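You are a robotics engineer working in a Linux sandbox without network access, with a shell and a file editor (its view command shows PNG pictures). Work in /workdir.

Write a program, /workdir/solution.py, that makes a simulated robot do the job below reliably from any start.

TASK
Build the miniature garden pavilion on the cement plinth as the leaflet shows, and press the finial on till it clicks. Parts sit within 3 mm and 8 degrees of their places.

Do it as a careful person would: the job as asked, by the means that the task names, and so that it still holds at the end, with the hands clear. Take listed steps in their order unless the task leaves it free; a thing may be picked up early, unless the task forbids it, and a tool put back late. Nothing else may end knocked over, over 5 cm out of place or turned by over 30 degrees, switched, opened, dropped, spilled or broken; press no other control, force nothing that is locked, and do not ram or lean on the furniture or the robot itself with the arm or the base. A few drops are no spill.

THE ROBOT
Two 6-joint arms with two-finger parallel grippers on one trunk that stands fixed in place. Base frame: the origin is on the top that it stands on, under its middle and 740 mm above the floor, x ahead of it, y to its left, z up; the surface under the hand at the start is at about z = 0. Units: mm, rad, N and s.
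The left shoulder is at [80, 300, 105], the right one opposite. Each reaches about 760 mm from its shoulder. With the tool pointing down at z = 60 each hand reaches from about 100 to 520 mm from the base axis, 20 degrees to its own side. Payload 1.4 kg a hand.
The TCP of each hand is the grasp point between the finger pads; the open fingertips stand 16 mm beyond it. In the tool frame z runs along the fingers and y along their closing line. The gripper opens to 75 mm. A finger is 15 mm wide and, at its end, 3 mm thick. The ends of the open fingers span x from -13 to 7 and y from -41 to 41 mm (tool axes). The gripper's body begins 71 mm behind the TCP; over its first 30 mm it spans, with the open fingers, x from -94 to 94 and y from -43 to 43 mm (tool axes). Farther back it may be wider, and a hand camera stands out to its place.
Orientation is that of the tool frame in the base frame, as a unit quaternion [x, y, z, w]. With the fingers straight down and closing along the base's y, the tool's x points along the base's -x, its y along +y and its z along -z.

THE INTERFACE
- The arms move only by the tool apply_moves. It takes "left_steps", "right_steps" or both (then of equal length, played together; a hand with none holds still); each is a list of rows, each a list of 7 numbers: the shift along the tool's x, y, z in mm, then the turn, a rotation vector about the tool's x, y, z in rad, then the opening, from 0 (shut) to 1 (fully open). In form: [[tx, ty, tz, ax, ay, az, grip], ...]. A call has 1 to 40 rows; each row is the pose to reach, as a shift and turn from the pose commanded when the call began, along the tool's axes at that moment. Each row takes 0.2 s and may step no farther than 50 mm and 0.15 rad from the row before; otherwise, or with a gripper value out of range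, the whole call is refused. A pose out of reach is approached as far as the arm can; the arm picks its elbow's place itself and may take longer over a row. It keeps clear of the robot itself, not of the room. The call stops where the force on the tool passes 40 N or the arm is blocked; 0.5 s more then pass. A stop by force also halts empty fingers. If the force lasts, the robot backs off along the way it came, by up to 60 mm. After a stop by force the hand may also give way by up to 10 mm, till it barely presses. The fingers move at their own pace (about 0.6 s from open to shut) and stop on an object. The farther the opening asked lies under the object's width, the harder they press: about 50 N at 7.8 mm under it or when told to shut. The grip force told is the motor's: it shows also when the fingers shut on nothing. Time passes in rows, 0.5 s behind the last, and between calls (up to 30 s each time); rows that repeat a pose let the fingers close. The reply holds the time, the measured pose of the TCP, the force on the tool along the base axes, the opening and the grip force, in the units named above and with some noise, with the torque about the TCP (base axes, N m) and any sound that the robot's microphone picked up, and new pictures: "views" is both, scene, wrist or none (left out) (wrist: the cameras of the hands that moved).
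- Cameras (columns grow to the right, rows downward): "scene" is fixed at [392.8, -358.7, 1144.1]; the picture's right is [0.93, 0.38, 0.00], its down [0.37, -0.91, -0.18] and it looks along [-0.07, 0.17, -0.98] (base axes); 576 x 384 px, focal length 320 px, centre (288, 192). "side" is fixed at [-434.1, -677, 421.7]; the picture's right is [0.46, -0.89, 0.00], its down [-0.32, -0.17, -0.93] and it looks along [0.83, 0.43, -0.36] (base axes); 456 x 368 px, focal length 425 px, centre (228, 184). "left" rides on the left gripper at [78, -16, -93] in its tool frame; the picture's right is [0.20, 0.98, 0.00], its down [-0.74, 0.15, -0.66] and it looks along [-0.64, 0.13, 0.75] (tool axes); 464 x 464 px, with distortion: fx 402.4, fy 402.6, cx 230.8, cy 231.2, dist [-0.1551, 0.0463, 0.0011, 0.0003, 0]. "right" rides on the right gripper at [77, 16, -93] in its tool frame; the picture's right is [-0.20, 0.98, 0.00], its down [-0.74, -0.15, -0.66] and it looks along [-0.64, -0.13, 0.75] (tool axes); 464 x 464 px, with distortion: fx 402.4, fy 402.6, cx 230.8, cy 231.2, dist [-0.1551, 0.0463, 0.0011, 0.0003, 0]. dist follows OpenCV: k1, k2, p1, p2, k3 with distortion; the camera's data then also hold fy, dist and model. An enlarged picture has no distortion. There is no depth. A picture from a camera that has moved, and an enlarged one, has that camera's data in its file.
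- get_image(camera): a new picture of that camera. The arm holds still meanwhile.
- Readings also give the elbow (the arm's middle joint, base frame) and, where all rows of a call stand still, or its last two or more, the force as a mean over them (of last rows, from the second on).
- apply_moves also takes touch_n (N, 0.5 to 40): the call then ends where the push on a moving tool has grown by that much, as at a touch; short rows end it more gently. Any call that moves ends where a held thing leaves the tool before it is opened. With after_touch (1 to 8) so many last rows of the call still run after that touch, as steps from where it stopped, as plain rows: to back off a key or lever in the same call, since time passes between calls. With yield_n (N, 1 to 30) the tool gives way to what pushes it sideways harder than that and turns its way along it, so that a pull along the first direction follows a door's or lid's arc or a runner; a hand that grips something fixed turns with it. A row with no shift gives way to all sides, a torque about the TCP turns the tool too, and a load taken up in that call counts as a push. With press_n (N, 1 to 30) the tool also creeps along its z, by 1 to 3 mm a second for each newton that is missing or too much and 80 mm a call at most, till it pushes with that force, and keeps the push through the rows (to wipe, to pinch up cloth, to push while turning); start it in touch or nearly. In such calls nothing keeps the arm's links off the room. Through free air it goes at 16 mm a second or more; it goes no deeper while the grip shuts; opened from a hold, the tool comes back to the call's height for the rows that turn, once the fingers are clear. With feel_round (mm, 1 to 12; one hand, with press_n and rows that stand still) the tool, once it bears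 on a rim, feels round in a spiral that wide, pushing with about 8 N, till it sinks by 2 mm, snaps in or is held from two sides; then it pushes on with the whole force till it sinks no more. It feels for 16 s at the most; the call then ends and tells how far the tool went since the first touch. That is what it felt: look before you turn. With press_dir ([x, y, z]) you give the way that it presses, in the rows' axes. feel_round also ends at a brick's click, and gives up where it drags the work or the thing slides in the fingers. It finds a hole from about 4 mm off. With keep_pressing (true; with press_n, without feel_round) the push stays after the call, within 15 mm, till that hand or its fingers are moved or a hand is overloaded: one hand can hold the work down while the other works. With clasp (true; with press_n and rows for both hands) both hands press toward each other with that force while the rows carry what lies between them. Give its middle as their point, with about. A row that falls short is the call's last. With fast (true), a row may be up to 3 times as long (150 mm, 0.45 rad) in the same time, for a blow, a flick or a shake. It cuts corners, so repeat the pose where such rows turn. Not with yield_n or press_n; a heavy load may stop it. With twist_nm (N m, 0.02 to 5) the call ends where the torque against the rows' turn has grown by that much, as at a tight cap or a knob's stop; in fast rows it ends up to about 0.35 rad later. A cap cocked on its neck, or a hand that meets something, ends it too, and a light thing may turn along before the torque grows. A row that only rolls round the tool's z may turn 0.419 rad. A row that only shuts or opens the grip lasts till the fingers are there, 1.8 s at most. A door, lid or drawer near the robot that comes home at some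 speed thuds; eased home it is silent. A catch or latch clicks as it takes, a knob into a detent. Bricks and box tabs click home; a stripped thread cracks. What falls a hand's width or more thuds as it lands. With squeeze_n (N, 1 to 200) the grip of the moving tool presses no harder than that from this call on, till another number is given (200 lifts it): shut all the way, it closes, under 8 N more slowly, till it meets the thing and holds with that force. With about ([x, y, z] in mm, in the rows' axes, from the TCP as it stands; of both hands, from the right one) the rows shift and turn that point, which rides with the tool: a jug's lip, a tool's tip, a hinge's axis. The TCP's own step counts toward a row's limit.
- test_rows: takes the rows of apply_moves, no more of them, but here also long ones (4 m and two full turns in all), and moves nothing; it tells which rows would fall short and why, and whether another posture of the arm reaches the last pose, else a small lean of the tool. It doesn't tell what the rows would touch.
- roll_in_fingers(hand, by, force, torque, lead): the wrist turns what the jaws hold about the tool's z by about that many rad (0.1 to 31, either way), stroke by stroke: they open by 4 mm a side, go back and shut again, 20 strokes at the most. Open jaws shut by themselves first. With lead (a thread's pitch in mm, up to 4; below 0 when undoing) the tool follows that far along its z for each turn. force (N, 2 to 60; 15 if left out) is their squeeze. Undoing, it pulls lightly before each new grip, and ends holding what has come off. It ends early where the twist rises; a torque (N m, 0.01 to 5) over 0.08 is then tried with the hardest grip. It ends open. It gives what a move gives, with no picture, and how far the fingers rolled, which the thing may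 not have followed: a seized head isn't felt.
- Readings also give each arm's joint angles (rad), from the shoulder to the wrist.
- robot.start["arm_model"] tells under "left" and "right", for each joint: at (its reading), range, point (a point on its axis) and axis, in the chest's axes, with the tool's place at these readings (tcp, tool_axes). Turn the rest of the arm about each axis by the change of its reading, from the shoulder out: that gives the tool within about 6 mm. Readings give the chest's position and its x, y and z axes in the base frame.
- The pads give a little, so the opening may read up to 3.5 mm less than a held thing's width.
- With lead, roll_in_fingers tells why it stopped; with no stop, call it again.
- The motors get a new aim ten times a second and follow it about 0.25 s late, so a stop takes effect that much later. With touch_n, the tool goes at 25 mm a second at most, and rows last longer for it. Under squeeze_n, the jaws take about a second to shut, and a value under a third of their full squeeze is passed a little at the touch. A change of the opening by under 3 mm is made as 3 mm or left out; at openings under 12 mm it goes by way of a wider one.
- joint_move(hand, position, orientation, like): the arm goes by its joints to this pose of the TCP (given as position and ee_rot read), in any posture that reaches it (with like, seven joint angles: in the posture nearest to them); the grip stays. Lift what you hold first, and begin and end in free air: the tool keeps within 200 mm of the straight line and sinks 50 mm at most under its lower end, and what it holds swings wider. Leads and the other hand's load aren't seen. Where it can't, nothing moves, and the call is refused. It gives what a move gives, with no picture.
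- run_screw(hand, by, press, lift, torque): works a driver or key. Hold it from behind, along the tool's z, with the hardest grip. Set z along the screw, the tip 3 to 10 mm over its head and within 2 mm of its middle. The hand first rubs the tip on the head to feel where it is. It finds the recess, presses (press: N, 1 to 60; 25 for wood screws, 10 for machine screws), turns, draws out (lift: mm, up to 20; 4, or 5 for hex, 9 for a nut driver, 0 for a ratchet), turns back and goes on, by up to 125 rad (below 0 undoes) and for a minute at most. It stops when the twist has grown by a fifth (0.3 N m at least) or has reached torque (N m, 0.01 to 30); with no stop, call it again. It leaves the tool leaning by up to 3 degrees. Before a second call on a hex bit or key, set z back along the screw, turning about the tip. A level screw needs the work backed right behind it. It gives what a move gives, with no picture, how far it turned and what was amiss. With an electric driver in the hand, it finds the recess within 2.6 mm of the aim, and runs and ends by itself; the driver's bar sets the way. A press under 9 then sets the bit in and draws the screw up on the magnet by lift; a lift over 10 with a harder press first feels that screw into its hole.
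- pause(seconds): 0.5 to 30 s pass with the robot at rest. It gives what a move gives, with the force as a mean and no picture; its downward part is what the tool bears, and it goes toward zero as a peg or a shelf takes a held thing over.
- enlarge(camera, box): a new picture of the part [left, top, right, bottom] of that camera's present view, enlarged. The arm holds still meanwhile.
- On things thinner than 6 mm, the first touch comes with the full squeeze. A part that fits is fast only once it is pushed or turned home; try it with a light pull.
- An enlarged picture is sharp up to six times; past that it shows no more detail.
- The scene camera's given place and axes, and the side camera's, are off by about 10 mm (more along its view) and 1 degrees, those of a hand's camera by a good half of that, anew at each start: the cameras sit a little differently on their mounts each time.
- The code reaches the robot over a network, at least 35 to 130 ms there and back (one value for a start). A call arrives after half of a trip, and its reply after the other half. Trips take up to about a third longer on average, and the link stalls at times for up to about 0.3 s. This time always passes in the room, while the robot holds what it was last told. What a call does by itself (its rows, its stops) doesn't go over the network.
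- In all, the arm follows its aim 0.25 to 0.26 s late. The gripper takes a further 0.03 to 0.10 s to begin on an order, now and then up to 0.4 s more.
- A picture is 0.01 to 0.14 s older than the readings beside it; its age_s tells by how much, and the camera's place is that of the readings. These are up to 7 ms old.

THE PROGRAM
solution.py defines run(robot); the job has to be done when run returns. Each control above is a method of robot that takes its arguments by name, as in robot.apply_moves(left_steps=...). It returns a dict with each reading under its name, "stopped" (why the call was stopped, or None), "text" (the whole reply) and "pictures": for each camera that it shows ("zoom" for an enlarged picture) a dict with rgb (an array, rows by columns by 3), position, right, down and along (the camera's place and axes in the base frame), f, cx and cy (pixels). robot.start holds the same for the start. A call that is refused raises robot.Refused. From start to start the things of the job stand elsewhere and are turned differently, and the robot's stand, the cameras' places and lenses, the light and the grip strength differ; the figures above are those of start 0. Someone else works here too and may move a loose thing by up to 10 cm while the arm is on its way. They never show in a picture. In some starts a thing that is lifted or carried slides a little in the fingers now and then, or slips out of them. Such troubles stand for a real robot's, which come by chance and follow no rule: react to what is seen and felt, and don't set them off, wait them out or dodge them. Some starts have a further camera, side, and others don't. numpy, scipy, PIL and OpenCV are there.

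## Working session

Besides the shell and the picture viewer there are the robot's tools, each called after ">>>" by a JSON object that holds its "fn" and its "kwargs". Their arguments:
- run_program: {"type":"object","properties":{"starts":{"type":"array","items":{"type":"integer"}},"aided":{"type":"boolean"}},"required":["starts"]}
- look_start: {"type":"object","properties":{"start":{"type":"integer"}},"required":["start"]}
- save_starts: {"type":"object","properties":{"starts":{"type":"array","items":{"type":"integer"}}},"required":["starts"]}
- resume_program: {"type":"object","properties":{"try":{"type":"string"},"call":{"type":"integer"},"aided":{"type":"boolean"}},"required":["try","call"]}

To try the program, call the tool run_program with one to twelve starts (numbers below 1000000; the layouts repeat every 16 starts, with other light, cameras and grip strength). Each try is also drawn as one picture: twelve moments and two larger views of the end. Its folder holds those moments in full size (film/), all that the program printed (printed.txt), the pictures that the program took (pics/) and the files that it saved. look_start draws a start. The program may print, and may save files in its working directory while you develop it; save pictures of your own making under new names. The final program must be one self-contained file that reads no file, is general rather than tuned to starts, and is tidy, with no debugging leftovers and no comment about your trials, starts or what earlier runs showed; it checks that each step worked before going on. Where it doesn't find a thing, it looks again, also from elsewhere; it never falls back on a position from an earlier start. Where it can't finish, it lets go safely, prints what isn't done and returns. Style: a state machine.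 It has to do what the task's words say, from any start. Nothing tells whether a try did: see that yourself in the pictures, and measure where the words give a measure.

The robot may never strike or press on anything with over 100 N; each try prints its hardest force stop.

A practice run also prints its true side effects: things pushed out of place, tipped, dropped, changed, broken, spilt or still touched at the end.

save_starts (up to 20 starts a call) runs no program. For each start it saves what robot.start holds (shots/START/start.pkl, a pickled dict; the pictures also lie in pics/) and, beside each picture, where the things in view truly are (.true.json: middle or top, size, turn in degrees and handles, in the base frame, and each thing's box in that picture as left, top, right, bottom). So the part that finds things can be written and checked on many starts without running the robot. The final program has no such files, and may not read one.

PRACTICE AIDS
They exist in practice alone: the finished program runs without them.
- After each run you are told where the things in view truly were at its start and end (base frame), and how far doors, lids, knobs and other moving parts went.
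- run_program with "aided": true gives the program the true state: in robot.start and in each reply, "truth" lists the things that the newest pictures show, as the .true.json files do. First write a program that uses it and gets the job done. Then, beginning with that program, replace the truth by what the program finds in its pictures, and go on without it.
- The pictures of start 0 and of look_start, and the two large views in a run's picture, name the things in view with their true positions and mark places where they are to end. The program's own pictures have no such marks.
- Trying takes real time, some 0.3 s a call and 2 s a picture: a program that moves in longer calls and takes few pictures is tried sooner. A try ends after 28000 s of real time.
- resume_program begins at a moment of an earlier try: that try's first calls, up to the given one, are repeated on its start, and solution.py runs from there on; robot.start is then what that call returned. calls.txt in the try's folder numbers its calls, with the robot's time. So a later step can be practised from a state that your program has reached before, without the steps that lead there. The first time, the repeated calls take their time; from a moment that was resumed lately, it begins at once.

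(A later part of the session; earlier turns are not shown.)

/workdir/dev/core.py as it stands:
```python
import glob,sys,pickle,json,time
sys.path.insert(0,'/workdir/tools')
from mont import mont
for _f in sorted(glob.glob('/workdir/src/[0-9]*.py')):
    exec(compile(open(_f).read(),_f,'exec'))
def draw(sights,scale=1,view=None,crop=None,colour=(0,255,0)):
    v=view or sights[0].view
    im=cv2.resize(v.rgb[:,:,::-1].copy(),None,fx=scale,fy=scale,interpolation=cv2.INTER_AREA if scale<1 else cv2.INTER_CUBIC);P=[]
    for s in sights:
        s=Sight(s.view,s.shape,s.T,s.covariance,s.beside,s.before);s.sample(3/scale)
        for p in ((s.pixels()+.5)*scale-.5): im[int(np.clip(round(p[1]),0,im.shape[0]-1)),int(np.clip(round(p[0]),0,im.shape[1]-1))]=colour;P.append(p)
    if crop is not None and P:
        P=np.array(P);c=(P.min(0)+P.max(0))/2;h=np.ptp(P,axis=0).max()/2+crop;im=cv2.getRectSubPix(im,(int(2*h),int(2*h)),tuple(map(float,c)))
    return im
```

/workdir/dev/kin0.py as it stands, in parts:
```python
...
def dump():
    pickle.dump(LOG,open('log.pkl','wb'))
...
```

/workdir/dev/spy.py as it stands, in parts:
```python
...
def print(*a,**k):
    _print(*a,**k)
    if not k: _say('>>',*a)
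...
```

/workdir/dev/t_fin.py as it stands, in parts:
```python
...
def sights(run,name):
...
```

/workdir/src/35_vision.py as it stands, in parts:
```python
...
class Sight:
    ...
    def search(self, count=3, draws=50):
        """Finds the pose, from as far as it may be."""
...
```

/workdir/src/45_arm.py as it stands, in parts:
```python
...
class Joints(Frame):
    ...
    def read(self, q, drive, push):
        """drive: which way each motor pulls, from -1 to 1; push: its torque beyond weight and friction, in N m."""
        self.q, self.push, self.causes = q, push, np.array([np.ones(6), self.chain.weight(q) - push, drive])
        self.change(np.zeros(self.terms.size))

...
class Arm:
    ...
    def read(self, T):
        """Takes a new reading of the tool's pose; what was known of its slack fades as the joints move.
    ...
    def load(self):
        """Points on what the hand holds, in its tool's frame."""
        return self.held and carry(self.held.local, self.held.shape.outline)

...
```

```bash
cd /workdir; cat src/50_room*; cat src/30_belief*
```

```text
# ----------------------------------------------------------------------------
# Planning: a height map of what stands on the table, and ways that keep clear of it.
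# ----------------------------------------------------------------------------

class Room:
    """bodies: (shape, pose) pairs; bounds: the part of the room that the arms keep to; spheres: the other arm,
    which they keep so far apart from; cramped: by how much each of the clearances may fall short."""
    CELL, ORIGIN, SIZE = 2.0, np.array([-400.0, -1000.0]), (660, 1000)
    MARGINS = np.array([2, 6, 12, 20, 32, 46, 52, 60, 70])
    FLOOR, LINK = -1.0, 5
    COSTS = np.array([np.inf, 3.0, 1.0, 0.25, 0.0])

    def __init__(self, bodies, bounds, spheres, apart):
        self.spheres, self.apart, self.cramped = spheres, apart, np.zeros(3)
        self.top = np.full(self.SIZE, 900.0, np.float32)
        low, high = self.cells(np.array(bounds))
        self.top[low[0]:high[0], low[1]:high[1]] = self.FLOOR
        for shape, T in bodies:
            for corners, faces in zip(shape.solids, shape.faces):
                self.paint(carry(T, corners), faces @ inverse(T))
        maps, grown, steps = [], self.top, 0
        for margin in self.MARGINS:
            while steps * self.CELL < margin:
                grown = cv2.dilate(grown, cv2.getStructuringElement((cv2.MORPH_RECT, cv2.MORPH_CROSS, cv2.MORPH_CROSS)[steps % 3], (3, 3)))
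                steps += 1
            maps.append(grown + (0.75 * margin - 0.5))
        self.maps = np.array(maps, np.float32)

    def cells(self, points):
        return np.clip(((points[..., :2] - self.ORIGIN) / self.CELL + 0.5).astype(int), 0, np.array(self.SIZE) - 1)

    def paint(self, corners, faces):
        low, high = self.cells(corners.min(0)), self.cells(corners.max(0)) + 1
        grid = np.stack(np.mgrid[low[0]:high[0], low[1]:high[1]], -1) * self.CELL + self.ORIGIN
        slope = np.where(np.abs(faces[:, 2]) < 1e-3, 1e-3, faces[:, 2])
        z = -(grid @ faces[:, :2].T + faces[:, 3] - 0.05) / slope
        top, bottom = z[..., slope > 0].min(-1), z[..., slope < 0].max(-1)
        patch = self.top[low[0]:high[0], low[1]:high[1]]
        np.maximum(patch, np.where(top >= bottom, top, self.FLOOR), out=patch)

    def freedom(self, points, grades):
        """For each set of points: 0 if one is closer than its margin, up to 4 if all keep three margins more."""
        cells = self.cells(points)
        cells = cells[..., 0] * self.SIZE[1] + cells[..., 1] + grades * self.top.size
        return sum((points[..., 2] > self.maps.take(cells + k * self.top.size)).all(-1).astype(int) for k in range(4))

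    def headroom(self, points):
        """How far points could sink before one meets something; below 0 if they stick in something."""
        return (points[:, 2] - self.maps[0][tuple(self.cells(points).T)]).min()

    def measure(self, arm, q, opening, load=None):
        """For each posture: its freedom, and its clearances from the arm itself, the other arm and the upright joint's axis."""
        def nearest(points, centres):
            return np.linalg.norm(points[..., None, :] - centres[..., None, :, :], axis=-1).min((-1, -2))

        points, grades = gripper_cloud(round(opening), arm.camera_side)
        if load is not None:
            points, grades = np.vstack([points, load]), np.r_[grades, np.zeros(len(load), int)]
        tools, bones = arm.tool_at(q), arm.bones(q)
        points, palm, camera = [carry(tools, each) for each in (points, PALM[None], arm.told_mount[None, :3, 3] - 25 * Z)]
        skin, upper_arm = points[..., 5::12, :], np.concatenate([bones[..., :1, :] - 55 * Z, bones[..., :8, :]], -2)
        own = np.min([nearest(palm, upper_arm) - 124, nearest(camera, upper_arm) - 70, nearest(skin, upper_arm) - 50], 0)
        other = np.minimum(nearest(np.concatenate([palm, bones], -2), self.spheres), nearest(np.concatenate([camera, skin], -2), self.spheres) + 40)
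        freedom = np.minimum(self.freedom(points, grades), self.freedom(bones[..., 3:, :], self.LINK))
        return freedom, np.stack([own, other - self.apart, arm.chain.outreach(q) - 40], -1)

    def cost(self, arm, q, opening, load=None):
        """What each posture costs for coming near things, the other arm or the arm itself."""
        freedom, clearances = self.measure(arm, q, opening, load)
        return self.COSTS[np.minimum(freedom, np.clip((clearances + self.cramped).min(-1) // 8 + 1, 0, 4).astype(int))]


def rising(arm, tools, straight):
    """Joint paths away from tool poses: straight up, then by the shoulder alone, which is always in reach."""
    column = arm.solve(shifted(tools[..., None, :, :], Z * np.linspace(0, straight, int(straight / 14) + 2)[:, None]))
    lever = np.linalg.norm(tools[..., :2, 3] - arm.chain.base[:2], axis=-1)
    swing = np.array([10, 22, 36, 52]) / np.maximum(lever[..., None], 250)
    return np.concatenate([column, column[..., -1:, :] - swing[..., None] * np.eye(6)[SHOULDER]], -2)


def approach_costs(arm, room, tools, straight, opening):
    """What it costs to bring the tool down to each of these poses, and away again."""
    paths = rising(arm, tools, straight)
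    costs = arm.chain.strain(paths).max(-1)
    for pick in slice(0, 1), slice(1, None):
        open_ = np.isfinite(costs)
        if open_.any():
            costs[open_] += room.cost(arm, paths[open_][:, pick], opening).mean(-1)
    return costs


def route(arm, room, goal, escape=4):
    """A joint path through free air from where the arm is to goal, or None.
    It prefers one that is free even if the arm sags. escape: for how many of its first steps it may be too near to something."""
    def through(*stops):
        stops = [arm.q, *stops, goal]
        legs = [np.linspace(a, b, int(np.abs(b - a).max() / (1.6 * DEG)) + 2)[1:] for a, b in zip(stops, stops[1:])]
        path = np.vstack(legs)
        costs, sagged = room.cost(arm, np.array([path, raised(path, -3)]), arm.opening, arm.load())
        leaving = np.logical_and.accumulate(~np.isfinite(costs)) & (np.arange(len(path)) < escape)
        return (np.where(leaving, 10, costs) + np.minimum(sagged, 1) + 0.03).sum(), path

    def raised(q, degrees):
        return np.clip(q - np.eye(6)[SHOULDER] * degrees * DEG, *(arm.chain.limits + [0.08, -0.08]).T)

    room.cramped[0] = max(room.cramped[0], 10 - room.measure(arm, goal, arm.opening, arm.load())[1][0])
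    tries = [through()]
    for first, last in (5, 5), (12, 12), (22, 22), (35, 35), (10, 35), (35, 10), (55, 55):
        if min(cost for cost, _ in tries) > 0.03 * len(tries[0][1]) + 1.2:
            tries.append(through(raised(arm.q, first), raised(goal, last)))
    random = np.random.default_rng(0)
    if not np.isfinite(min(cost for cost, _ in tries)):
        tries.append(through(raised(arm.q, 10), np.r_[arm.q[0], arm.HOME[1:]], np.r_[goal[0], arm.HOME[1:]], raised(goal, 10)))
    for _ in range(60):
        if not np.isfinite(min(cost for cost, _ in tries)):
            middle = raised((arm.q + goal + arm.HOME) / 3 + random.normal(size=6) * 0.4, 0)
            tries.append(through(raised(arm.q, random.uniform(0, 30)), middle, raised(goal, random.uniform(0, 30))))
    cost, path = min(tries, key=lambda each: each[0])
    return path if np.isfinite(cost) else None


def viewpoints(arm, room, point, nearest, farthest, count, aslant=False):
    """Postures, as unlike each other as may be, in which the hand's camera looks at a point from well clear of things.
    aslant: more from the side than from above, and with the point anywhere around the picture's middle."""
    random, mount, n = np.random.default_rng(int(arm.reply["t"])), arm.camera.local, 900 if aslant else 300
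    bearing = np.arctan2(*(point - arm.chain.base)[1::-1])
    R = tool_axes(bearing + random.uniform(-1, 1, n) * (95 if aslant else 60) * DEG, random.uniform(-10 if aslant else -25, 42, n) * DEG)
    seen = np.c_[random.uniform((-0.3, -0.4), (0.3, 0.15), (n, 2)) * aslant, np.ones(n)] * random.uniform(nearest, farthest, (n, 1))
    tools = pose(R, point - (R @ carry(mount, seen)[..., None])[..., 0])
    postures = arm.solve(tools)
    costs = approach_costs(arm, room, shifted(tools, -Z * 40), 0, FULL_GAP) + arm.chain.strain(postures)
    costs[postures[:, ELBOW] + arm.chain.crook < 25 * DEG] = np.inf
    postures = postures[np.argsort(costs)[:min(np.isfinite(costs).sum(), 8 * count)]]
    chosen = list(postures[:1])
    while 0 < len(chosen) < min(count, len(postures)):
        chosen.append(postures[np.linalg.norm(postures[:, None] - chosen, axis=2).min(1).argmax()])
    return chosen


class Grasp:
    """A pinch at (x, y, z) across a width, with the hand's heading and tilt in degrees, on a part that
    stands upright or lies in one of its other ways. T: the tool's pose in the part's frame.
    It costs more the more it is tilted, and the nearer the part's foot comes to the edge of the camera's picture."""

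    def __init__(self, kind, tilt, x, y, z, heading, width, cost, lying=0):
        R = tool_axes(heading * DEG, tilt * DEG)
        self.T = (inverse(kind.rests[lying]) if lying else np.eye(4)) @ pose(R, np.array([x, y, z]) - R @ PAD)
        foot = PAD - z * R[2] - [79, 0, -94]
        off_centre = 41 + np.arctan2(foot[0], foot[2]) / DEG
        self.tilt, self.width = tilt, width
        self.cost = cost + (min(abs(tilt - 12), 60) / 40) ** 2 + 3 * (tilt < -40) + np.clip((off_centre - 21) / 6, 0, 1.5) ** 2


@lru_cache(maxsize=None)
def grasps_of(kind):
    return np.array([Grasp(kind, tilt, *hold) for hold in kind.holds for tilt in range(-170, 181, 10)])


BULB_GRASPS = np.array([Grasp(FINIAL, tilt, 0, 0, 18.5, 0, 13, 0) for tilt in range(0, 71, 10)])


def grasp_costs(arm, room, kind, T, grasps, straight, play):
    """For each of these grasps on a part at T: the cost of its best way in, and the tool's pose for that."""
    tools = kind.equals(T) @ np.array([grasp.T for grasp in grasps]).reshape(-1, 1, 4, 4)
    widths, costs = np.array([grasp.width for grasp in grasps]), np.full(tools.shape[:2], np.inf)
    for width in set(widths):
        some = (widths == width)[:, None] & (tools[..., 2, 2] < 0.3) & (np.abs(tools[..., 2, 1]) < 0.4)
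        costs[some] = approach_costs(arm, room, tools[some], straight, min(width + play, FULL_GAP))
    return costs.min(1), tools[np.arange(len(tools)), costs.argmin(1)]


# ----------------------------------------------------------------------------
# What is known of all poses: one Kalman filter over a tree of frames.
# ----------------------------------------------------------------------------

class Frame:
    def __init__(self, belief, parent, local, covariance):
        self.belief, self.block = belief, slice(len(belief.cov), len(belief.cov) + len(covariance))
        belief.frames.append(self)
        belief.cov = np.pad(belief.cov, (0, len(covariance)))
        self.reset(parent, local, covariance)

    def reset(self, parent, local, covariance):
        self.parent, self.local = parent, local
        self.belief.cov[self.block] = self.belief.cov[:, self.block] = 0
        self.loosen(covariance)

    def loosen(self, covariance):
        self.belief.cov[self.block, self.block] += covariance

    def fade(self, keep, covariance):
        """Lets an offset that wanders with this covariance drift back toward nothing."""
        self.local = nudge(np.eye(4), keep * gap(np.eye(4), self.local))
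        self.belief.cov[self.block] *= keep
        self.belief.cov[:, self.block] *= keep
        self.loosen((1 - keep ** 2) * covariance)

    def change(self, by):
        self.local = nudge(self.local, by)

    def own_rates(self):
        return np.eye(6)

    @property
    def T(self):
        return self.local if self.parent is None else self.parent.T @ self.local

    def rates(self, seen_from=None):
        """How the pose changes with the filter's state."""
        J = np.zeros((6, len(self.belief.cov)))
        J[:, self.block] = self.own_rates()
        if self.parent is not None:
            J += adjoint(inverse(self.local)) @ self.parent.rates()
        if seen_from is not None:
            J -= adjoint(inverse(self.T) @ seen_from.T) @ seen_from.rates()
        return J

    def covariance(self, seen_from=None):
        J = self.rates(seen_from)
        return J @ self.belief.cov @ J.T + 1e-10 * np.eye(6)

    def hang_on(self, parent):
        """From now on the frame moves with another parent."""
        A = np.eye(len(self.belief.cov))
        A[self.block] = self.rates(parent)
        self.belief.cov = A @ self.belief.cov @ A.T
        self.parent, self.local = parent, self.T if parent is None else inverse(parent.T) @ self.T


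class Belief:
    def __init__(self):
        self.frames, self.cov = [], np.zeros((0, 0))

    def memory(self):
        return self.cov.copy(), [dict(vars(frame)) for frame in self.frames]

    def recall(self, memory):
        """Drops all that was learnt since a memory was taken."""
        self.cov = memory[0]
        for frame, fields in zip(self.frames, memory[1]):
            vars(frame).update(fields)

    def learn(self, frame, seen_from, T, information, pull=np.zeros(6), floor=np.zeros((6, 6))):
        """Takes in a measurement of a pose, given as its information and gradient at T, plus a floor of noise."""
        total = np.zeros(len(self.cov))
        for _ in range(3):
            J = frame.rates(seen_from)
            now = frame.T if seen_from is None else inverse(seen_from.T) @ frame.T
            cross = self.cov @ J.T
            gain = cross @ np.linalg.inv(np.eye(6) + information @ (floor + J @ cross))
            step = gain @ (pull + information @ (gap(now, T) + J @ total)) - total
            total += step
            for each in self.frames:
                each.change(step[each.block])
        self.cov = self.cov - gain @ information @ cross.T
        self.cov = (self.cov + self.cov.T) / 2


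class Thing(Frame):
    """A thing of the job. place: where it has been built in; known: whether it is where it is believed to be;
    sunk: how far it has to be lifted straight up to come free; fallen: where it may have dropped to;
    astray: whether it was found lying or leaning on the plinth or the holder; vague: whether it may lie the other way round;
    witness: the camera that last showed it; missed: how many pictures have failed to show it since."""
    fallen, astray, vague, witness, missed = (), False, False, None, 0

    def __init__(self, belief, kind):
        super().__init__(belief, None, np.eye(4), spread(0, 0))
        self.kind, self.shape, self.place, self.known, self.sunk = kind, kind.shape, None, False, 0

    @property
    def middle(self):
        return carry(self.T, self.shape.middle)
```

```bash
cd /workdir; cat dev/spy.py | cut -c1-260; cat dev/ck.py; cat dev/t_fin.py | head -30 | cut -c1-220; nproc; free -g | head -2
```

```text
# ---- development only: logs, overlays, checkpoints ----
import re,pickle,time,traceback,os,glob
_LOG=open('dev.txt','w');_N=[0];_T0=time.time();_SEEN=[];_U=[0];_C=[0];_LAST=[None];_SIGHTS=[]
def _say(*a): __import__("builtins").print(f'{time.time()-_T0:4.0f}',*a,file=_LOG,flush=True)
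def _rss(): return f'rss {__import__("resource").getrusage(0).ru_maxrss//1024}'
def _r(v,n=1): return ' '.join(f'{x:.{n}f}' for x in np.ravel(v)).join('()')
def _g(d): return _r(np.r_[d[:3],d[3:]/DEG])
def _wrap(cls,name,after=None,before=None):
    if not hasattr(cls,name): return
    f=getattr(cls,name)
    def g(s,*a,**k):
        c=before(s,*a,**k) if before else None
        r=f(s,*a,**k)
        if after: after(s,r,c,*a,**k)
        return r
    g.__name__=name;setattr(cls,name,g)
def _flush():
    if not _SEEN: return
    v=_SEEN[0][0].view;k=1.5 if v.size[0]<500 else 1;im=cv2.resize(v.rgb[:,:,::-1].copy(),None,fx=k,fy=k,interpolation=cv2.INTER_CUBIC)
    for s,col in _SEEN:
        s=Sight(s.view,s.shape,s.T,s.covariance,s.beside,s.before)
        if s.sample(3/k):
            p=np.clip(np.round((s.pixels()+.5)*k-.5),0,np.array(im.shape[1::-1])-1).astype(int);im[p[:,1],p[:,0]]=col
    cv2.imwrite(f'v{v.n:03d}.jpg',im,[1,88]);_SEEN.clear()
def _mark(s,col):
    if _SEEN and _SEEN[0][0].view is not s.view: _flush()
    _SEEN.append((s,col))
def _vinit(s,r,c,*a):
    _N[0]+=1;s.n=_N[0]
    if _KEEP and s.size[0]<600: cv2.imwrite(f'r{s.n:03d}.jpg',s.rgb[:,:,::-1],[1,97,cv2.IMWRITE_JPEG_SAMPLING_FACTOR,cv2.IMWRITE_JPEG_SAMPLING_FACTOR_444])
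_KEEP=True
_wrap(View,'__init__',_vinit)
def _pic(a,v,c,*x,**k):
    d=gap(a.chain.forward(c),a.chain.forward(a.q))
    if length(d[:3])>.8: _say('     picture moved',_g(d))
    v.arm=dict(side=a.side,q=a.q,aim=a.aim,held=a.held and a.held.kind.name,mount=a.told_mount,F=a.reply[a.side+'_contact_force'],gap=a.gap)
_wrap(Arm,'picture',_pic,lambda a,*x,**k:a.q)
def _srch(s,r,c,*a): _LAST[0]=s
_wrap(Sight,'search',_srch)
def _note(name,s,ok): _SIGHTS.append(dict(name=name,ok=ok,n=s.view.n,f=s.view.f,centre=s.view.centre,T=s.T,expected=s.expected,cov=s.covariance,beside=list(s.beside),before=list(s.before),merit=s.merit,camera=s.view.camera.T,info=s.information,pull=s.pull,arm=
def _took(w,r,c,f,s):
    name=getattr(getattr(f,'kind',0),'name','fingers');_note(name,s,True)
    _mark(s,(0,255,0));_say(f'    v{s.view.n}',name,f'm{s.merit:.2f} n{len(s.points)} s{s.strain:.0f}',_g(gap(s.expected,s.T)))
_wrap(World,'take_in',_took)
def _obs(w,r,c,t,v,*a):
    if r is not True and _LAST[0] is not c: s=_LAST[0];_note(t.kind.name,s,False);_mark(s,(255,0,255));_say(f'    v{v.n}',t.kind.name,r,f'm{s.merit:.2f} n{len(s.points)}',_r(s.shares(t.kind.colour),2))
_wrap(World,'observe',_obs,lambda w,t,v,*a:_LAST[0])
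_wrap(World,'find',lambda w,r,c,t,v,*a,**k:_say('   find',t.kind.name,r,_r(t.middle) if r else '',f'yaw {yaw_of(t.T)/DEG:.0f} lean {lean_of(t.T)/DEG:.0f}' if r else ''))
def _registry():
    R={}
    for n,k in globals().items():
        if isinstance(k,Kind):
            R[n]=k;R[n+'.shape']=k.shape
            for i,g in enumerate(grasps_of(k)): R[f'{n}.g{i}']=g
        elif isinstance(k,Colour): R[n]=k
    for i,g in enumerate(BULB_GRASPS): R[f'bulb{i}']=g
    for i,p in enumerate(p for s in LEAFLET_STEPS for p in s): R[f'place{i}']=p
    return R
_REG=_registry();_IDS={id(v):k for k,v in _REG.items()}
class _P(pickle.Pickler):
    def persistent_id(s,o):
        if isinstance(o,_Robot): return 'robot'
        if isinstance(o,View): return 'none'
        if isinstance(o,type) and o.__module__==Job.__module__: return 'class:'+o.__name__
        return _IDS.get(id(o))
    def reducer_override(s,o):
        if not isinstance(o,type) and type(o).__module__==Job.__module__ and hasattr(o,'__dict__') and not callable(o):
            import copyreg
            return copyreg._reconstructor,(type(o),object,None),{k:({a:b for a,b in v.items() if a!='pictures'} if k=='reply' else v) for k,v in o.__dict__.items()}
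        return NotImplemented
class _Un(pickle.Unpickler):
    def persistent_load(s,p): return s.robot if p=='robot' else None if p=='none' else globals()[p[6:]] if p.startswith('class:') else _REG.get(p)
def _state(n):
    def f(s,*a):
        _say(f'[{n}] t={max(x.reply["t"] for x in s.world.arms):.0f} call={_C[0]}',_rss())
        if n in _STATES:
            with open(f'ck{_C[0]:04d}_{n}.pkl','wb') as o: _P(o).dump((s,_N[0],s.robot.first,s.world.top()))
    return f
_STATES='trace fold_arms survey sweep calibrate choose pick bring set_down check press recover put_away report hook pull judge_plinth'.split()
for _n in _STATES: _wrap(Job,_n,None,_state(_n))
def _chosen(s,r,c):
    e=s.errand
    if e and r.__name__ in('pick','bring','set_down'): _say('  errand',e.part.kind.name,e.arm.side,'tilt',e.grasp.tilt,'hold',_r(carry(e.grasp.T,PAD)),'cost',round(e.cost,1),'drop',e.drop,'place',_r(e.place.T[:3,3]) if e.place else None)
_wrap(Job,'choose',_chosen)
def _jp(s,r,c):
    e=s.errand
    if s.origin is not None: _say('  plinth',_g(gap(s.origin,s.world.plinth.T@PLINTH_MIDDLE)),'goal',s.stand is not None and _g(gap(s.origin,s.stand)),e and (e.arm.side,_r(e.socket),_r(e.way@s.origin[:3,:3]),round(lean_of(e.pick)/DEG)))
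_wrap(Job,'judge_plinth',_jp)
_wrap(Job,'post_watcher',lambda s,r,c:_say('  watcher',s.watcher and _r(s.watcher.camera.T[:3,3]-s.errand.part.middle,0),'own',_r(s.errand.arm.camera.T[:3,3]-s.errand.part.middle,0)))
_wrap(Arm,'lean',lambda a,r,c,p,f:_say('     lean',_r(f),'lag',_r((a.aim-a.q)/DEG),'tool',_r(a.tool.T[:3,3]),_F(a)))
_wrap(Arm,'strive',lambda a,r,c,g:_say('     strive',_r(a.tool_at(g)[:3,3]-a.tool.T[:3,3]),_F(a)))
_print=print
def print(*a,**k):
    _print(*a,**k)
    if not k: _say('>>',*a)
_wrap(Job,'calibrate',lambda s,r,c:_say('  offsets',_r(s.errand.arm.joints.terms/DEG,2),'stand',_g(gap(np.eye(4),s.errand.arm.stand.local)),'hand',_g(gap(np.eye(4),s.errand.arm.hand.local)),'mount',_g(gap(s.errand.arm.told_mount,s.errand.arm.camera.local))))
def _F(arm): return 'F'+_r(arm.reply[arm.side+'_contact_force'])
def _where(n): return lambda s,r,c:_say(f'  {n} ->{r.__name__} call={_C[0]}',_g(gap(s.over_rim(0),s.errand.part.T)),_F(s.errand.arm),f'runups {_U[0]-c} aim {_r(s.aim.offset@s.over_rim(0)[:2,:2])}' if n=='hover' else '')
for _n in 'hover dip seek sink'.split(): _wrap(Job,_n,_where(_n),lambda s:_U[0])
def _ru(a,r,c,goal,*x): _U[0]+=1;_say('     runup',_r((a.q-goal)/DEG,2),_r(a.tool.T[:3,3]-a.tool_at(goal)[:3,3]))
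_wrap(Arm,'run_up',_ru)
_wrap(Job,'reach',lambda s,r,c:_say('  around',_g(s.pad_offset()),'runups',_U[0]-c),lambda s:_U[0])
_wrap(Job,'check',lambda s,r,c:_say('  checked',_g(gap(s.errand.place.T,s.errand.part.local)),'at',_r(s.errand.part.middle)))
_wrap(Arm,'grip',lambda a,r,c,o,*x:_say('  grip',o,a.gap))
class _Robot:
    def __init__(s,r): s.r=r;s.start=r.start;s.first=r.start;s.Refused=r.Refused
    def __getattr__(s,n):
        f=getattr(s.r,n)
        def g(**k):
            r=f(**k);_C[0]+=1
            extra={a:b for a,b in r.items() if a not in s.start and a not in('truth','taken','stopped','stops so far') and not a.endswith(('mean force',)) and not any(w in a for w in('joints allow','of its own','stopped in'))}
            if re.search('sound|click|thud|hear',r.get('text','')): _say('  SOUND',[l for l in r['text'].split('\n') if re.search('sound|click|thud|hear',l)])
            if n!='test_rows' and (r.get('stopped') or extra): _say('  !!',n,r.get('stopped'),extra)
            return r
        return g
def _dump():
    for s in _SIGHTS:
        for k in 'beside','before': s[k]=[(_IDS.get(id(a)) or (a.solids if isinstance(a,Shape) else (a.centres,a.radius)),T,h) for a,T,h in s[k]]
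    pickle.dump(_SIGHTS,open('sights.pkl','wb'))
def _resumed(robot):
    """The job of the checkpoint named in /workdir/resume.txt, and the state to go on with."""
    def when(name):
        u=_Un(open(name,'rb'));u.robot=robot;return abs(max(a.reply['t'] for a in u.load()[0].world.arms)-robot.start['t'])
    name=min(open('/workdir/resume.txt').read().split(),key=when);u=_Un(open(name,'rb'));u.robot=robot
    job,_N[0],robot.first,top=u.load();robot.start=robot.first;_C[0]=int(name.split('ck')[-1][:4]);state=name.split('ck')[-1][5:-4]
    job.world.top=lambda:top;_IDS[id(job.world.top)]='none'
    for a in job.world.arms: a.__dict__.setdefault("angles",a.q)
    new=Job(robot)
    for a,b in [(job.world.scene,new.world.scene)]+[(a.camera,b.camera) for a,b in zip(job.world.arms,new.world.arms)]: a.cast=b.cast
    for a,b in [(job,new),(job.world,new.world),*zip(job.world.arms,new.world.arms)]:
        for k,v in b.__dict__.items(): a.__dict__.setdefault(k,v)
    return job,state
def run(robot):
    spy=_Robot(robot)
    if robot.start['t']>0:
        job,state=_resumed(spy)
        job.fold_arms=(lambda:_probe(job)) if '_probe' in globals() else getattr(job,state);_IDS[id(job.fold_arms)]='none'
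    else: job=Job(spy);pickle.dump({k:v for k,v in robot.start.items() if k!='pictures'},open('start.pkl','wb'))
    try: job.run()
    except Exception: _say(traceback.format_exc());raise
    finally: _flush();_dump();_say('END',_C[0],'calls',job.tries,'tries',_rss())
_wrap(World,'reversals',lambda w,r,c,p,v:_say(f'    v{v.n} reversals',[f'{s.evidence:.0f}/{s.merit:.2f}' for s in r]))
_wrap(Job,'examine',None,_state('examine'))
from core import *
import os,types,re
def load(path):
    """offline: the job of a checkpoint"""
    src=open('/workdir/dev/spy.py').read().replace("open('dev.txt','w')","sys.stdout")
    import core
    g=vars(core)
    if '_Un' not in g: exec(src,g);g['_KEEP']=False
    path=glob.glob('/workdir/runs/'+path+'*')[0]
    robot=types.SimpleNamespace(Refused=KeyError)
    u=g['_Un'](open(path,'rb'));u.robot=robot
    job,n,first,top=u.load();robot.start=robot.first=first;job.world.top=lambda:top
    for c in [job.world.scene]+[a.camera for a in job.world.arms]: c.__dict__.setdefault('cast',np.zeros(2))
    for a in job.world.arms: a.__dict__.setdefault('adrift',False);a.__dict__.setdefault('angles',a.q)
    job.world.__dict__.setdefault('snug',False)
    return job
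from core import *
import types,os
def sights(run,name):
    out=[]
    for s in pickle.load(open(f'/workdir/runs/{run}/sights.pkl','rb')):
        if s['name']!=name: continue
        im=cv2.imread(f'/workdir/runs/{run}/r{s["n"]:03d}.jpg')
        if im is None: continue
        cam=types.SimpleNamespace(T=s['camera'],cast=np.zeros(2))
        v=View(dict(rgb=im[:,:,::-1],f=s['f'],cx=s['centre'][0]+.5,cy=s['centre'][1]+.5),cam)
        out.append((s,v))
    return out
def cov(lst):
    r=[]
    for a,T,h in lst:
        if isinstance(a,str): a=eval(a)
        elif isinstance(a,tuple): a=Balls(*a)
        else:
            b=Shape()
            for x in a: b.solid(x)
            a=b
        r.append((a,T,h))
    return r
if __name__=='__main__':
    ims=[]
    for run,ns in ('051_start163',(395,396,408,425)),('051_start160',None),('051_start165',None):
        L=sights(run,'finial')
        L=[x for x in L if x[0]['n'] in ns] if ns else L[3:14:3]
        for s,v in L:
            g=Sight(v,FINIAL.shape,s['T'],s['cov'],cov(s['beside']),cov(s['before']));g.refine((1.2,));g.sample(2)
2
               total        used        free      shared  buff/cache   available
Mem:               3           0           3           0           0           3
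```

```bash
cd /workdir; cat src/20_shape*; sed -n 1,106p src/10_geometry.py | grep -A2 "^def \|^import\|^from" | grep "^def \|^import\|^from\|\"\"\""
```

```text
# ----------------------------------------------------------------------------
# Shapes: convex solids that fill space, and the edges that a camera sees.
# ----------------------------------------------------------------------------

def rectangle(width, depth, x=0.0, y=0.0):
    return np.array([[-1, -1], [1, -1], [1, 1], [-1, 1]]) * [width / 2, depth / 2] + [x, y]


def square(width, x=0.0, y=0.0):
    return rectangle(width, width, x, y)


def circle(radius, x=0.0, y=0.0, n=32):
    a = np.arange(n) * 2 * np.pi / n
    return np.c_[x + radius * np.cos(a), y + radius * np.sin(a)]


def at_height(outline, z):
    return np.c_[outline, np.full(len(outline), float(z))]


class Shape:
    def __init__(self):
        self.solids, self.lines, self.flanks = [], [], []

    def solid(self, *corners):
        self.solids.append(np.vstack(corners).astype(float))
        return self

    def stroke(self, points):
        self.lines += list(zip(points, points[1:]))
        return self

    def rim(self, outline, z):
        return self.stroke(at_height(np.vstack([outline, outline[:1]]), z))

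    def loft(self, low, z0, high, z1, foot=True, top=True, sides=True):
        A, B = at_height(low, z0), at_height(high, z1)
        for outline, z in [(low, z0)] * foot + [(high, z1)] * top:
            self.rim(outline, z)
        self.lines += list(zip(A, B)) * sides
        return self.solid(A, B)

    def block(self, outline, z0, z1, **edges):
        return self.loft(outline, z0, outline, z1, **edges)

    def filler(self, outline, z0, z1):
        return self.block(outline, z0, z1, foot=False, top=False, sides=False)

    def lathe(self, profile, rims):
        """A body turned about z, from (radius, height) pairs; rims: the pairs that show as circles."""
        for (r0, z0), (r1, z1) in zip(profile, profile[1:]):
            if z1 > z0:
                self.solid(at_height(circle(r0, n=16), z0), at_height(circle(r1, n=16), z1))
                self.flanks.append((r0, z0, r1, z1))
        for k in rims:
            self.rim(circle(profile[k][0]), profile[k][1])
        return self

    @cached_property
    def corners(self):
        return np.vstack(self.solids)

    @cached_property
    def middle(self):
        return (self.corners.min(0) + self.corners.max(0)) / 2

    @cached_property
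    def radius(self):
        return np.linalg.norm(self.corners - self.middle, axis=1).max()

    @cached_property
    def faces(self):
        """Each solid's face planes."""
        planes = [ConvexHull(corners).equations for corners in self.solids]
        return [p[np.unique(p.round(3), axis=0, return_index=True)[1]] for p in planes]

    @cached_property
    def _packed(self):
        return np.vstack(self.faces), np.cumsum([0] + [len(f) for f in self.faces[:-1]])

    @cached_property
    def skin(self):
        """Points spread evenly over the surface."""
        random = np.random.default_rng(0)
        tiles = np.vstack([corners[ConvexHull(corners).simplices] for corners in self.solids])
        area = np.linalg.norm(np.cross(tiles[:, 1] - tiles[:, 0], tiles[:, 2] - tiles[:, 0]), axis=1)
        chosen = tiles[random.choice(len(tiles), 300, p=area / area.sum())]
        return np.einsum("nk,nkj->nj", random.dirichlet(np.ones(3), len(chosen)), chosen)

    @cached_property
    def outline(self):
        """Points on the surface, so close along the edges that no other thing fits between them."""
        edges = [np.linspace(a, b, int(length(b - a) / 12) + 1, endpoint=False) for a, b in self.lines]
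        return np.vstack([*edges, self.corners[::3], self.skin[::8]])

    def resting(self, R):
        """The pose in which it is turned by R and touches the level ground, with its middle over the origin."""
        return pose(R, -np.r_[(R @ self.middle)[:2], (self.corners @ R[2]).min()])

    def edges(self, eye):
        """The fixed edges, and the outlines of round flanks as seen from eye."""
        lines = list(self.lines)
        away, bearing = max(np.hypot(*eye[:2]), 1e-6), np.arctan2(eye[1], eye[0])
        for r0, z0, r1, z1 in self.flanks:
            cosine = (r0 + (r1 - r0) / (z1 - z0) * (eye[2] - z0)) / away
            for side in (-1, 1) if abs(cosine) < 1 else ():
                a = bearing + side * np.arccos(cosine)
                lines.append(([r0 * np.cos(a), r0 * np.sin(a), z0], [r1 * np.cos(a), r1 * np.sin(a), z1]))
        return np.array(lines, float).reshape(-1, 2, 3)

    def hides(self, points, eye, grow=-0.12):
        planes, first = self._packed
        out = points @ planes[:, :3].T + planes[:, 3] - grow
        rate = (eye - points) @ planes[:, :3].T + 1e-12
        cross = -out / rate
        enter = np.maximum.reduceat(np.where(rate < 0, cross, 0), first, axis=1)
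        leave = np.minimum.reduceat(np.where(rate > 0, cross, 1), first, axis=1)
        return (np.maximum(enter, 0) < np.minimum(leave, 1)).any(1)


class Balls:
    """Something that only ever hides other things."""

    def __init__(self, centres, radius):
        self.centres, self.radius = centres, radius

    def hides(self, points, eye, grow=0.0):
        rays, to = points - eye, self.centres - eye
        share = np.clip(rays @ to.T / (rays ** 2).sum(1)[:, None], 0, 1)
        return (np.linalg.norm(rays[:, None] * share[..., None] - to, axis=2) < self.radius + grow).any(1)
import re
from functools import cached_property, lru_cache
from itertools import islice
import cv2
import numpy as np
from scipy.spatial import ConvexHull, distance_matrix
from scipy.spatial.transform import Rotation
def turn(vector):
def turn_vector(R):
def spin(axis, angles):
    """Rotations about one unit axis, for any array of angles."""
def nearest_rotation(M):
def pose(R=np.eye(3), p=(0, 0, 0)):
def flat_pose(x, y, z=0.0, yaw=0.0):
def inverse(T):
def carry(T, points):
def nudge(T, change):
def gap(A, B):
    """The change, along A's axes, that takes A to B."""
def shifted(T, by):
def yaw_of(T):
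def lean_of(T):
def length(v):
def unit(v):
def wrapped(angle):
def adjoint(T):
def spread(shift, degrees):
    """A pose's covariance from standard deviations; each argument is one number or three."""
def in_axes(R, covariance):
    """A covariance given along outer axes, for a frame that is turned by R against them."""
```

```bash
cd /workdir; cp -r src old/src_055; cat dev/core.py; cat tools/build.sh; grep -n "_note(name" dev/spy.py | cut -c1-600; for d in runs/0[3-5]*_start*; do n=$(ls $d | grep -c "_trace.pkl"); [ $n -gt 0 ] && echo -n "$(basename $d):$n:$(ls $d | grep -c '^r[0-9]') "; done; sed -n 1,230p src/45_arm.py | grep -n "def picture" -A22
```

```text
import glob,sys,pickle,json,time
sys.path.insert(0,'/workdir/tools')
from mont import mont
for _f in sorted(glob.glob('/workdir/src/[0-9]*.py')):
    exec(compile(open(_f).read(),_f,'exec'))
def draw(sights,scale=1,view=None,crop=None,colour=(0,255,0)):
    v=view or sights[0].view
    im=cv2.resize(v.rgb[:,:,::-1].copy(),None,fx=scale,fy=scale,interpolation=cv2.INTER_AREA if scale<1 else cv2.INTER_CUBIC);P=[]
    for s in sights:
        s=Sight(s.view,s.shape,s.T,s.covariance,s.beside,s.before);s.sample(3/scale)
        for p in ((s.pixels()+.5)*scale-.5): im[int(np.clip(round(p[1]),0,im.shape[0]-1)),int(np.clip(round(p[0]),0,im.shape[1]-1))]=colour;P.append(p)
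    if crop is not None and P:
        P=np.array(P);c=(P.min(0)+P.max(0))/2;h=np.ptp(P,axis=0).max()/2+crop;im=cv2.getRectSubPix(im,(int(2*h),int(2*h)),tuple(map(float,c)))
    return im
#!/bin/bash
cd /workdir; cat src/[0-9]*.py "$@" > solution.py; python3 -m py_compile solution.py
42:def _note(name,s,ok): _SIGHTS.append(dict(name=name,ok=ok,n=s.view.n,f=s.view.f,centre=s.view.centre,T=s.T,expected=s.expected,cov=s.covariance,beside=list(s.beside),before=list(s.before),merit=s.merit,camera=s.view.camera.T,info=s.information,pull=s.pull,arm=getattr(s.view,'arm',None)))
44:    name=getattr(getattr(f,'kind',0),'name','fingers');_note(name,s,True)
036_start65:1:0 041_start102:2:204 043_start114:3:396 043_start115:2:374 043_start117:1:1032 043_start119:3:435 043_start120:2:105 043_start123:1:1075 043_start124:4:416 043_start125:1:469 047_start140:1:399 048_start132:3:475 048_start141:1:33 050_start144:1:499 050_start146:1:413 050_start148:1:376 050_start154:2:424 051_start165:1:407 055_start169:5:488 055_start170:2:231 055_start171:5:461 055_start172:2:207 055_start173:3:472 055_start174:1:163 055_start175:3:443 108:    def picture(self, point=None, radius=np.inf):
109-        """A view from the hand's camera, of a ball or of all that it sees; enlarging takes the distortion out.
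110-        The camera's place tells the tool's pose best, and skew keeps the other readings in line with it."""
111-        seen = Z if point is None else carry(inverse(self.camera.T), point)
112-        reply = self.robot.enlarge(camera=self.side, box=box_around(self.robot.start["pictures"][self.side], seen, radius))
113-        self.listen(reply)
114-        picture = reply["pictures"]["zoom"]
115-        T = told_pose(picture) @ inverse(self.told_mount)
116-        self.skew = self.skew + 0.7 * np.clip((T - self.chain.forward(self.q))[:3, 3], -3, 3)
117-        self.read(T)
118-        return View(picture, self.camera)
119-
120-    def within_reach(self, postures):
121-        if not np.isfinite(postures).all():
122-            raise Trouble(f"the {self.side} arm can't reach that far")
123-        return postures
124-
125-    def rows(self, aims):
126-        """Joint aims as the robot takes them: as steps from the present aim."""
127-        origin = self.chain.forward(self.aim)
128-        return {self.side + "_steps": [[*gap(origin, T).tolist(), self.opening / FULL_GAP] for T in self.chain.forward(aims)]}
129-
130-    def leeway(self, q):
```

```bash
cd /workdir/dev; cat > cases.py <<'EOF'
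"""recorded drops: checkpoint, views with camera poses, and the pose in which the part was taken later"""
import re,glob,pickle,os,numpy as np
out=[]
for d in sorted(glob.glob('/workdir/runs/0[45]*_start*')):
    if not glob.glob(d+'/ck*_trace.pkl') or not os.path.exists(d+'/sights.pkl'): continue
    L=open(d+'/dev.txt').read().splitlines();S=pickle.load(open(d+'/sights.pkl','rb'))
    byn={}
    for s in S: byn.setdefault(s['n'],[]).append(s)
    for i,l in enumerate(L):
        m=re.search(r'\[trace\] t=\d+ call=(\d+)',l)
        if not m: continue
        ck=f'{os.path.basename(d)}/ck{int(m.group(1)):04d}_trace'
        j=next(k for k in range(i+1,len(L)) if re.search(r'\[\w+\] t=',L[k]))
        ns=sorted({int(x) for l2 in L[i:j] for x in re.findall(r' v(\d+) ',l2)})
        name=[re.search(r'errand (.*) (left|right) tilt',x).group(1) for x in L[:i] if ' errand ' in x]
        if not name: continue
        name=name[-1]
        truth=None;ex=[];st=None
        for k in range(j,len(L)):
            m=re.search(r'\[(\w+)\] t=',L[k])
            if m: st=m.group(1)
            if st=='examine' and truth is None: ex+= [int(x) for x in re.findall(r' v(\d+) ',L[k])]
            if 'around' in L[k]:
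                n=int(re.findall(r' v(\d+) ',' '.join(L[k-6:k]))[-1]);s=[s for s in byn[n] if s['name']==name and s['ok']]
                if s: truth=s[-1]['camera']@s[-1]['T']
                break
        pack=lambda ns:[dict(n=n,f=byn[n][-1]['f'],centre=byn[n][-1]['centre'],camera=byn[n][-1]['camera']) for n in sorted(set(ns)) if n in byn and os.path.exists(f'{d}/r{n:03d}.jpg')]
        out.append(dict(ck=ck,dir=d,name=name,views=pack(ns),close=pack(ex)[:3],truth=truth))
        print(len(out)-1,ck,name,len(out[-1]['views']),len(out[-1]['close']),None if truth is None else (truth[:3,3].round(),round(np.degrees(np.arccos(truth[2,2])))))
pickle.dump(out,open('cases.pkl','wb'))
EOF
python3 cases.py
```

```text
0 041_start102/ck0101_trace step block 4 0 None
1 041_start102/ck0542_trace grooved post 4 0 (array([209., 258.,   6.]), 0)
2 043_start114/ck0284_trace miniature table 4 0 (array([ 166., -416.,   10.]), 79)
3 043_start114/ck0749_trace large roof 4 0 (array([ 370., -192.,  119.]), 5)
4 043_start114/ck0861_trace finial 4 0 (array([  91., -589.,   -0.]), 0)
5 043_start115/ck0294_trace miniature table 4 0 (array([350.,  46.,  39.]), 78)
6 043_start115/ck0998_trace small roof 4 0 None
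7 043_start117/ck0996_trace beam frame 4 0 (array([442., 139.,  -0.]), 0)
8 043_start119/ck0057_trace step block 4 0 (array([213.,  13.,   0.]), 0)
9 043_start119/ck0414_trace grooved post 4 0 (array([209., 214.,   6.]), 0)
10 043_start119/ck0899_trace small roof 4 0 (array([ 323., -542.,    0.]), 0)
11 043_start120/ck0083_trace step block 4 0 (array([ 227., -160.,    0.]), 0)
12 043_start120/ck0252_trace miniature table 4 0 None
13 043_start123/ck0386_trace grooved post 4 0 (array([161., 118.,   6.]), 0)
14 043_start124/ck0058_trace step block 4 0 (array([ 266., -491.,    0.]), 0)
15 043_start124/ck0139_trace drum stool 4 0 (array([ 183., -430.,    0.]), 0)
16 043_start124/ck0709_trace large roof 4 0 (array([ 430., -407.,   -0.]), 0)
17 043_start124/ck0828_trace finial 4 0 (array([ 183., -533.,    8.]), 97)
18 043_start125/ck0132_trace step block 4 0 (array([ 207., -380.,    0.]), 0)
19 047_start140/ck0383_trace grooved post 4 3 (array([162.,  72.,   4.]), 1)
20 048_start132/ck0897_trace large roof 4 3 (array([ 179., -124.,   21.]), 5)
21 048_start132/ck1072_trace large roof 4 3 (array([ 179., -125.,   24.]), 9)
22 048_start132/ck1211_trace large roof 4 3 (array([ 199., -131.,   26.]), 12)
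23 048_start141/ck0113_trace step block 4 0 None
24 050_start144/ck0428_trace grooved post 4 0 (array([226., 123.,   6.]), 0)
25 050_start146/ck0254_trace miniature table 4 3 (array([ 208., -400.,   10.]), 79)
26 050_start148/ck0976_trace finial 4 0 None
27 050_start154/ck0069_trace step block 4 3 (array([367., 215.,   0.]), 0)
28 050_start154/ck1122_trace large roof 4 3 (array([463., -20.,   0.]), 0)
29 051_start165/ck0409_trace miniature table 4 3 (array([ 202., -261.,   37.]), 179)
30 055_start169/ck0208_trace miniature table 4 3 (array([ 374., -207.,   40.]), 79)
31 055_start169/ck0369_trace grooved post 4 0 (array([147.,  27.,   6.]), 0)
32 055_start169/ck0453_trace grooved post 4 3 (array([232.,  22.,  52.]), 107)
33 055_start169/ck0811_trace beam frame 4 3 (array([ 438., -100.,   17.]), 14)
34 055_start169/ck0883_trace large roof 4 0 None
35 055_start170/ck0149_trace miniature table 4 3 (array([481., 194.,  33.]), 66)
36 055_start170/ck0708_trace grooved post 0 0 None
37 055_start171/ck0097_trace step block 4 3 (array([ 383., -174.,    0.]), 0)
38 055_start171/ck0286_trace miniature table 4 3 (array([ 262., -264.,   11.]), 77)
39 055_start171/ck0826_trace beam frame 4 3 (array([452.,  62.,   0.]), 0)
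40 055_start171/ck0905_trace large roof 4 3 (array([ 523., -422.,    3.]), 3)
41 055_start171/ck1077_trace finial 4 3 (array([ 255., -642.,    9.]), 97)
42 055_start172/ck0373_trace grooved post 4 3 (array([151., 129.,   6.]), 0)
43 055_start172/ck0434_trace grooved post 4 0 None
44 055_start173/ck0121_trace step block 4 3 (array([ 297., -256.,    0.]), 0)
45 055_start173/ck0329_trace miniature table 4 3 (array([ 204., -217.,   10.]), 79)
46 055_start173/ck0467_trace grooved post 4 0 (array([199., 111.,   6.]), 0)
47 055_start174/ck0206_trace miniature table 4 3 None
48 055_start175/ck0674_trace beam frame 4 3 (array([438., -38.,  -0.]), 0)
49 055_start175/ck0755_trace large roof 4 3 (array([ 546., -279.,    0.]), 0)
50 055_start175/ck0880_trace finial 4 3 (array([ 303., -322.,    8.]), 97)
```

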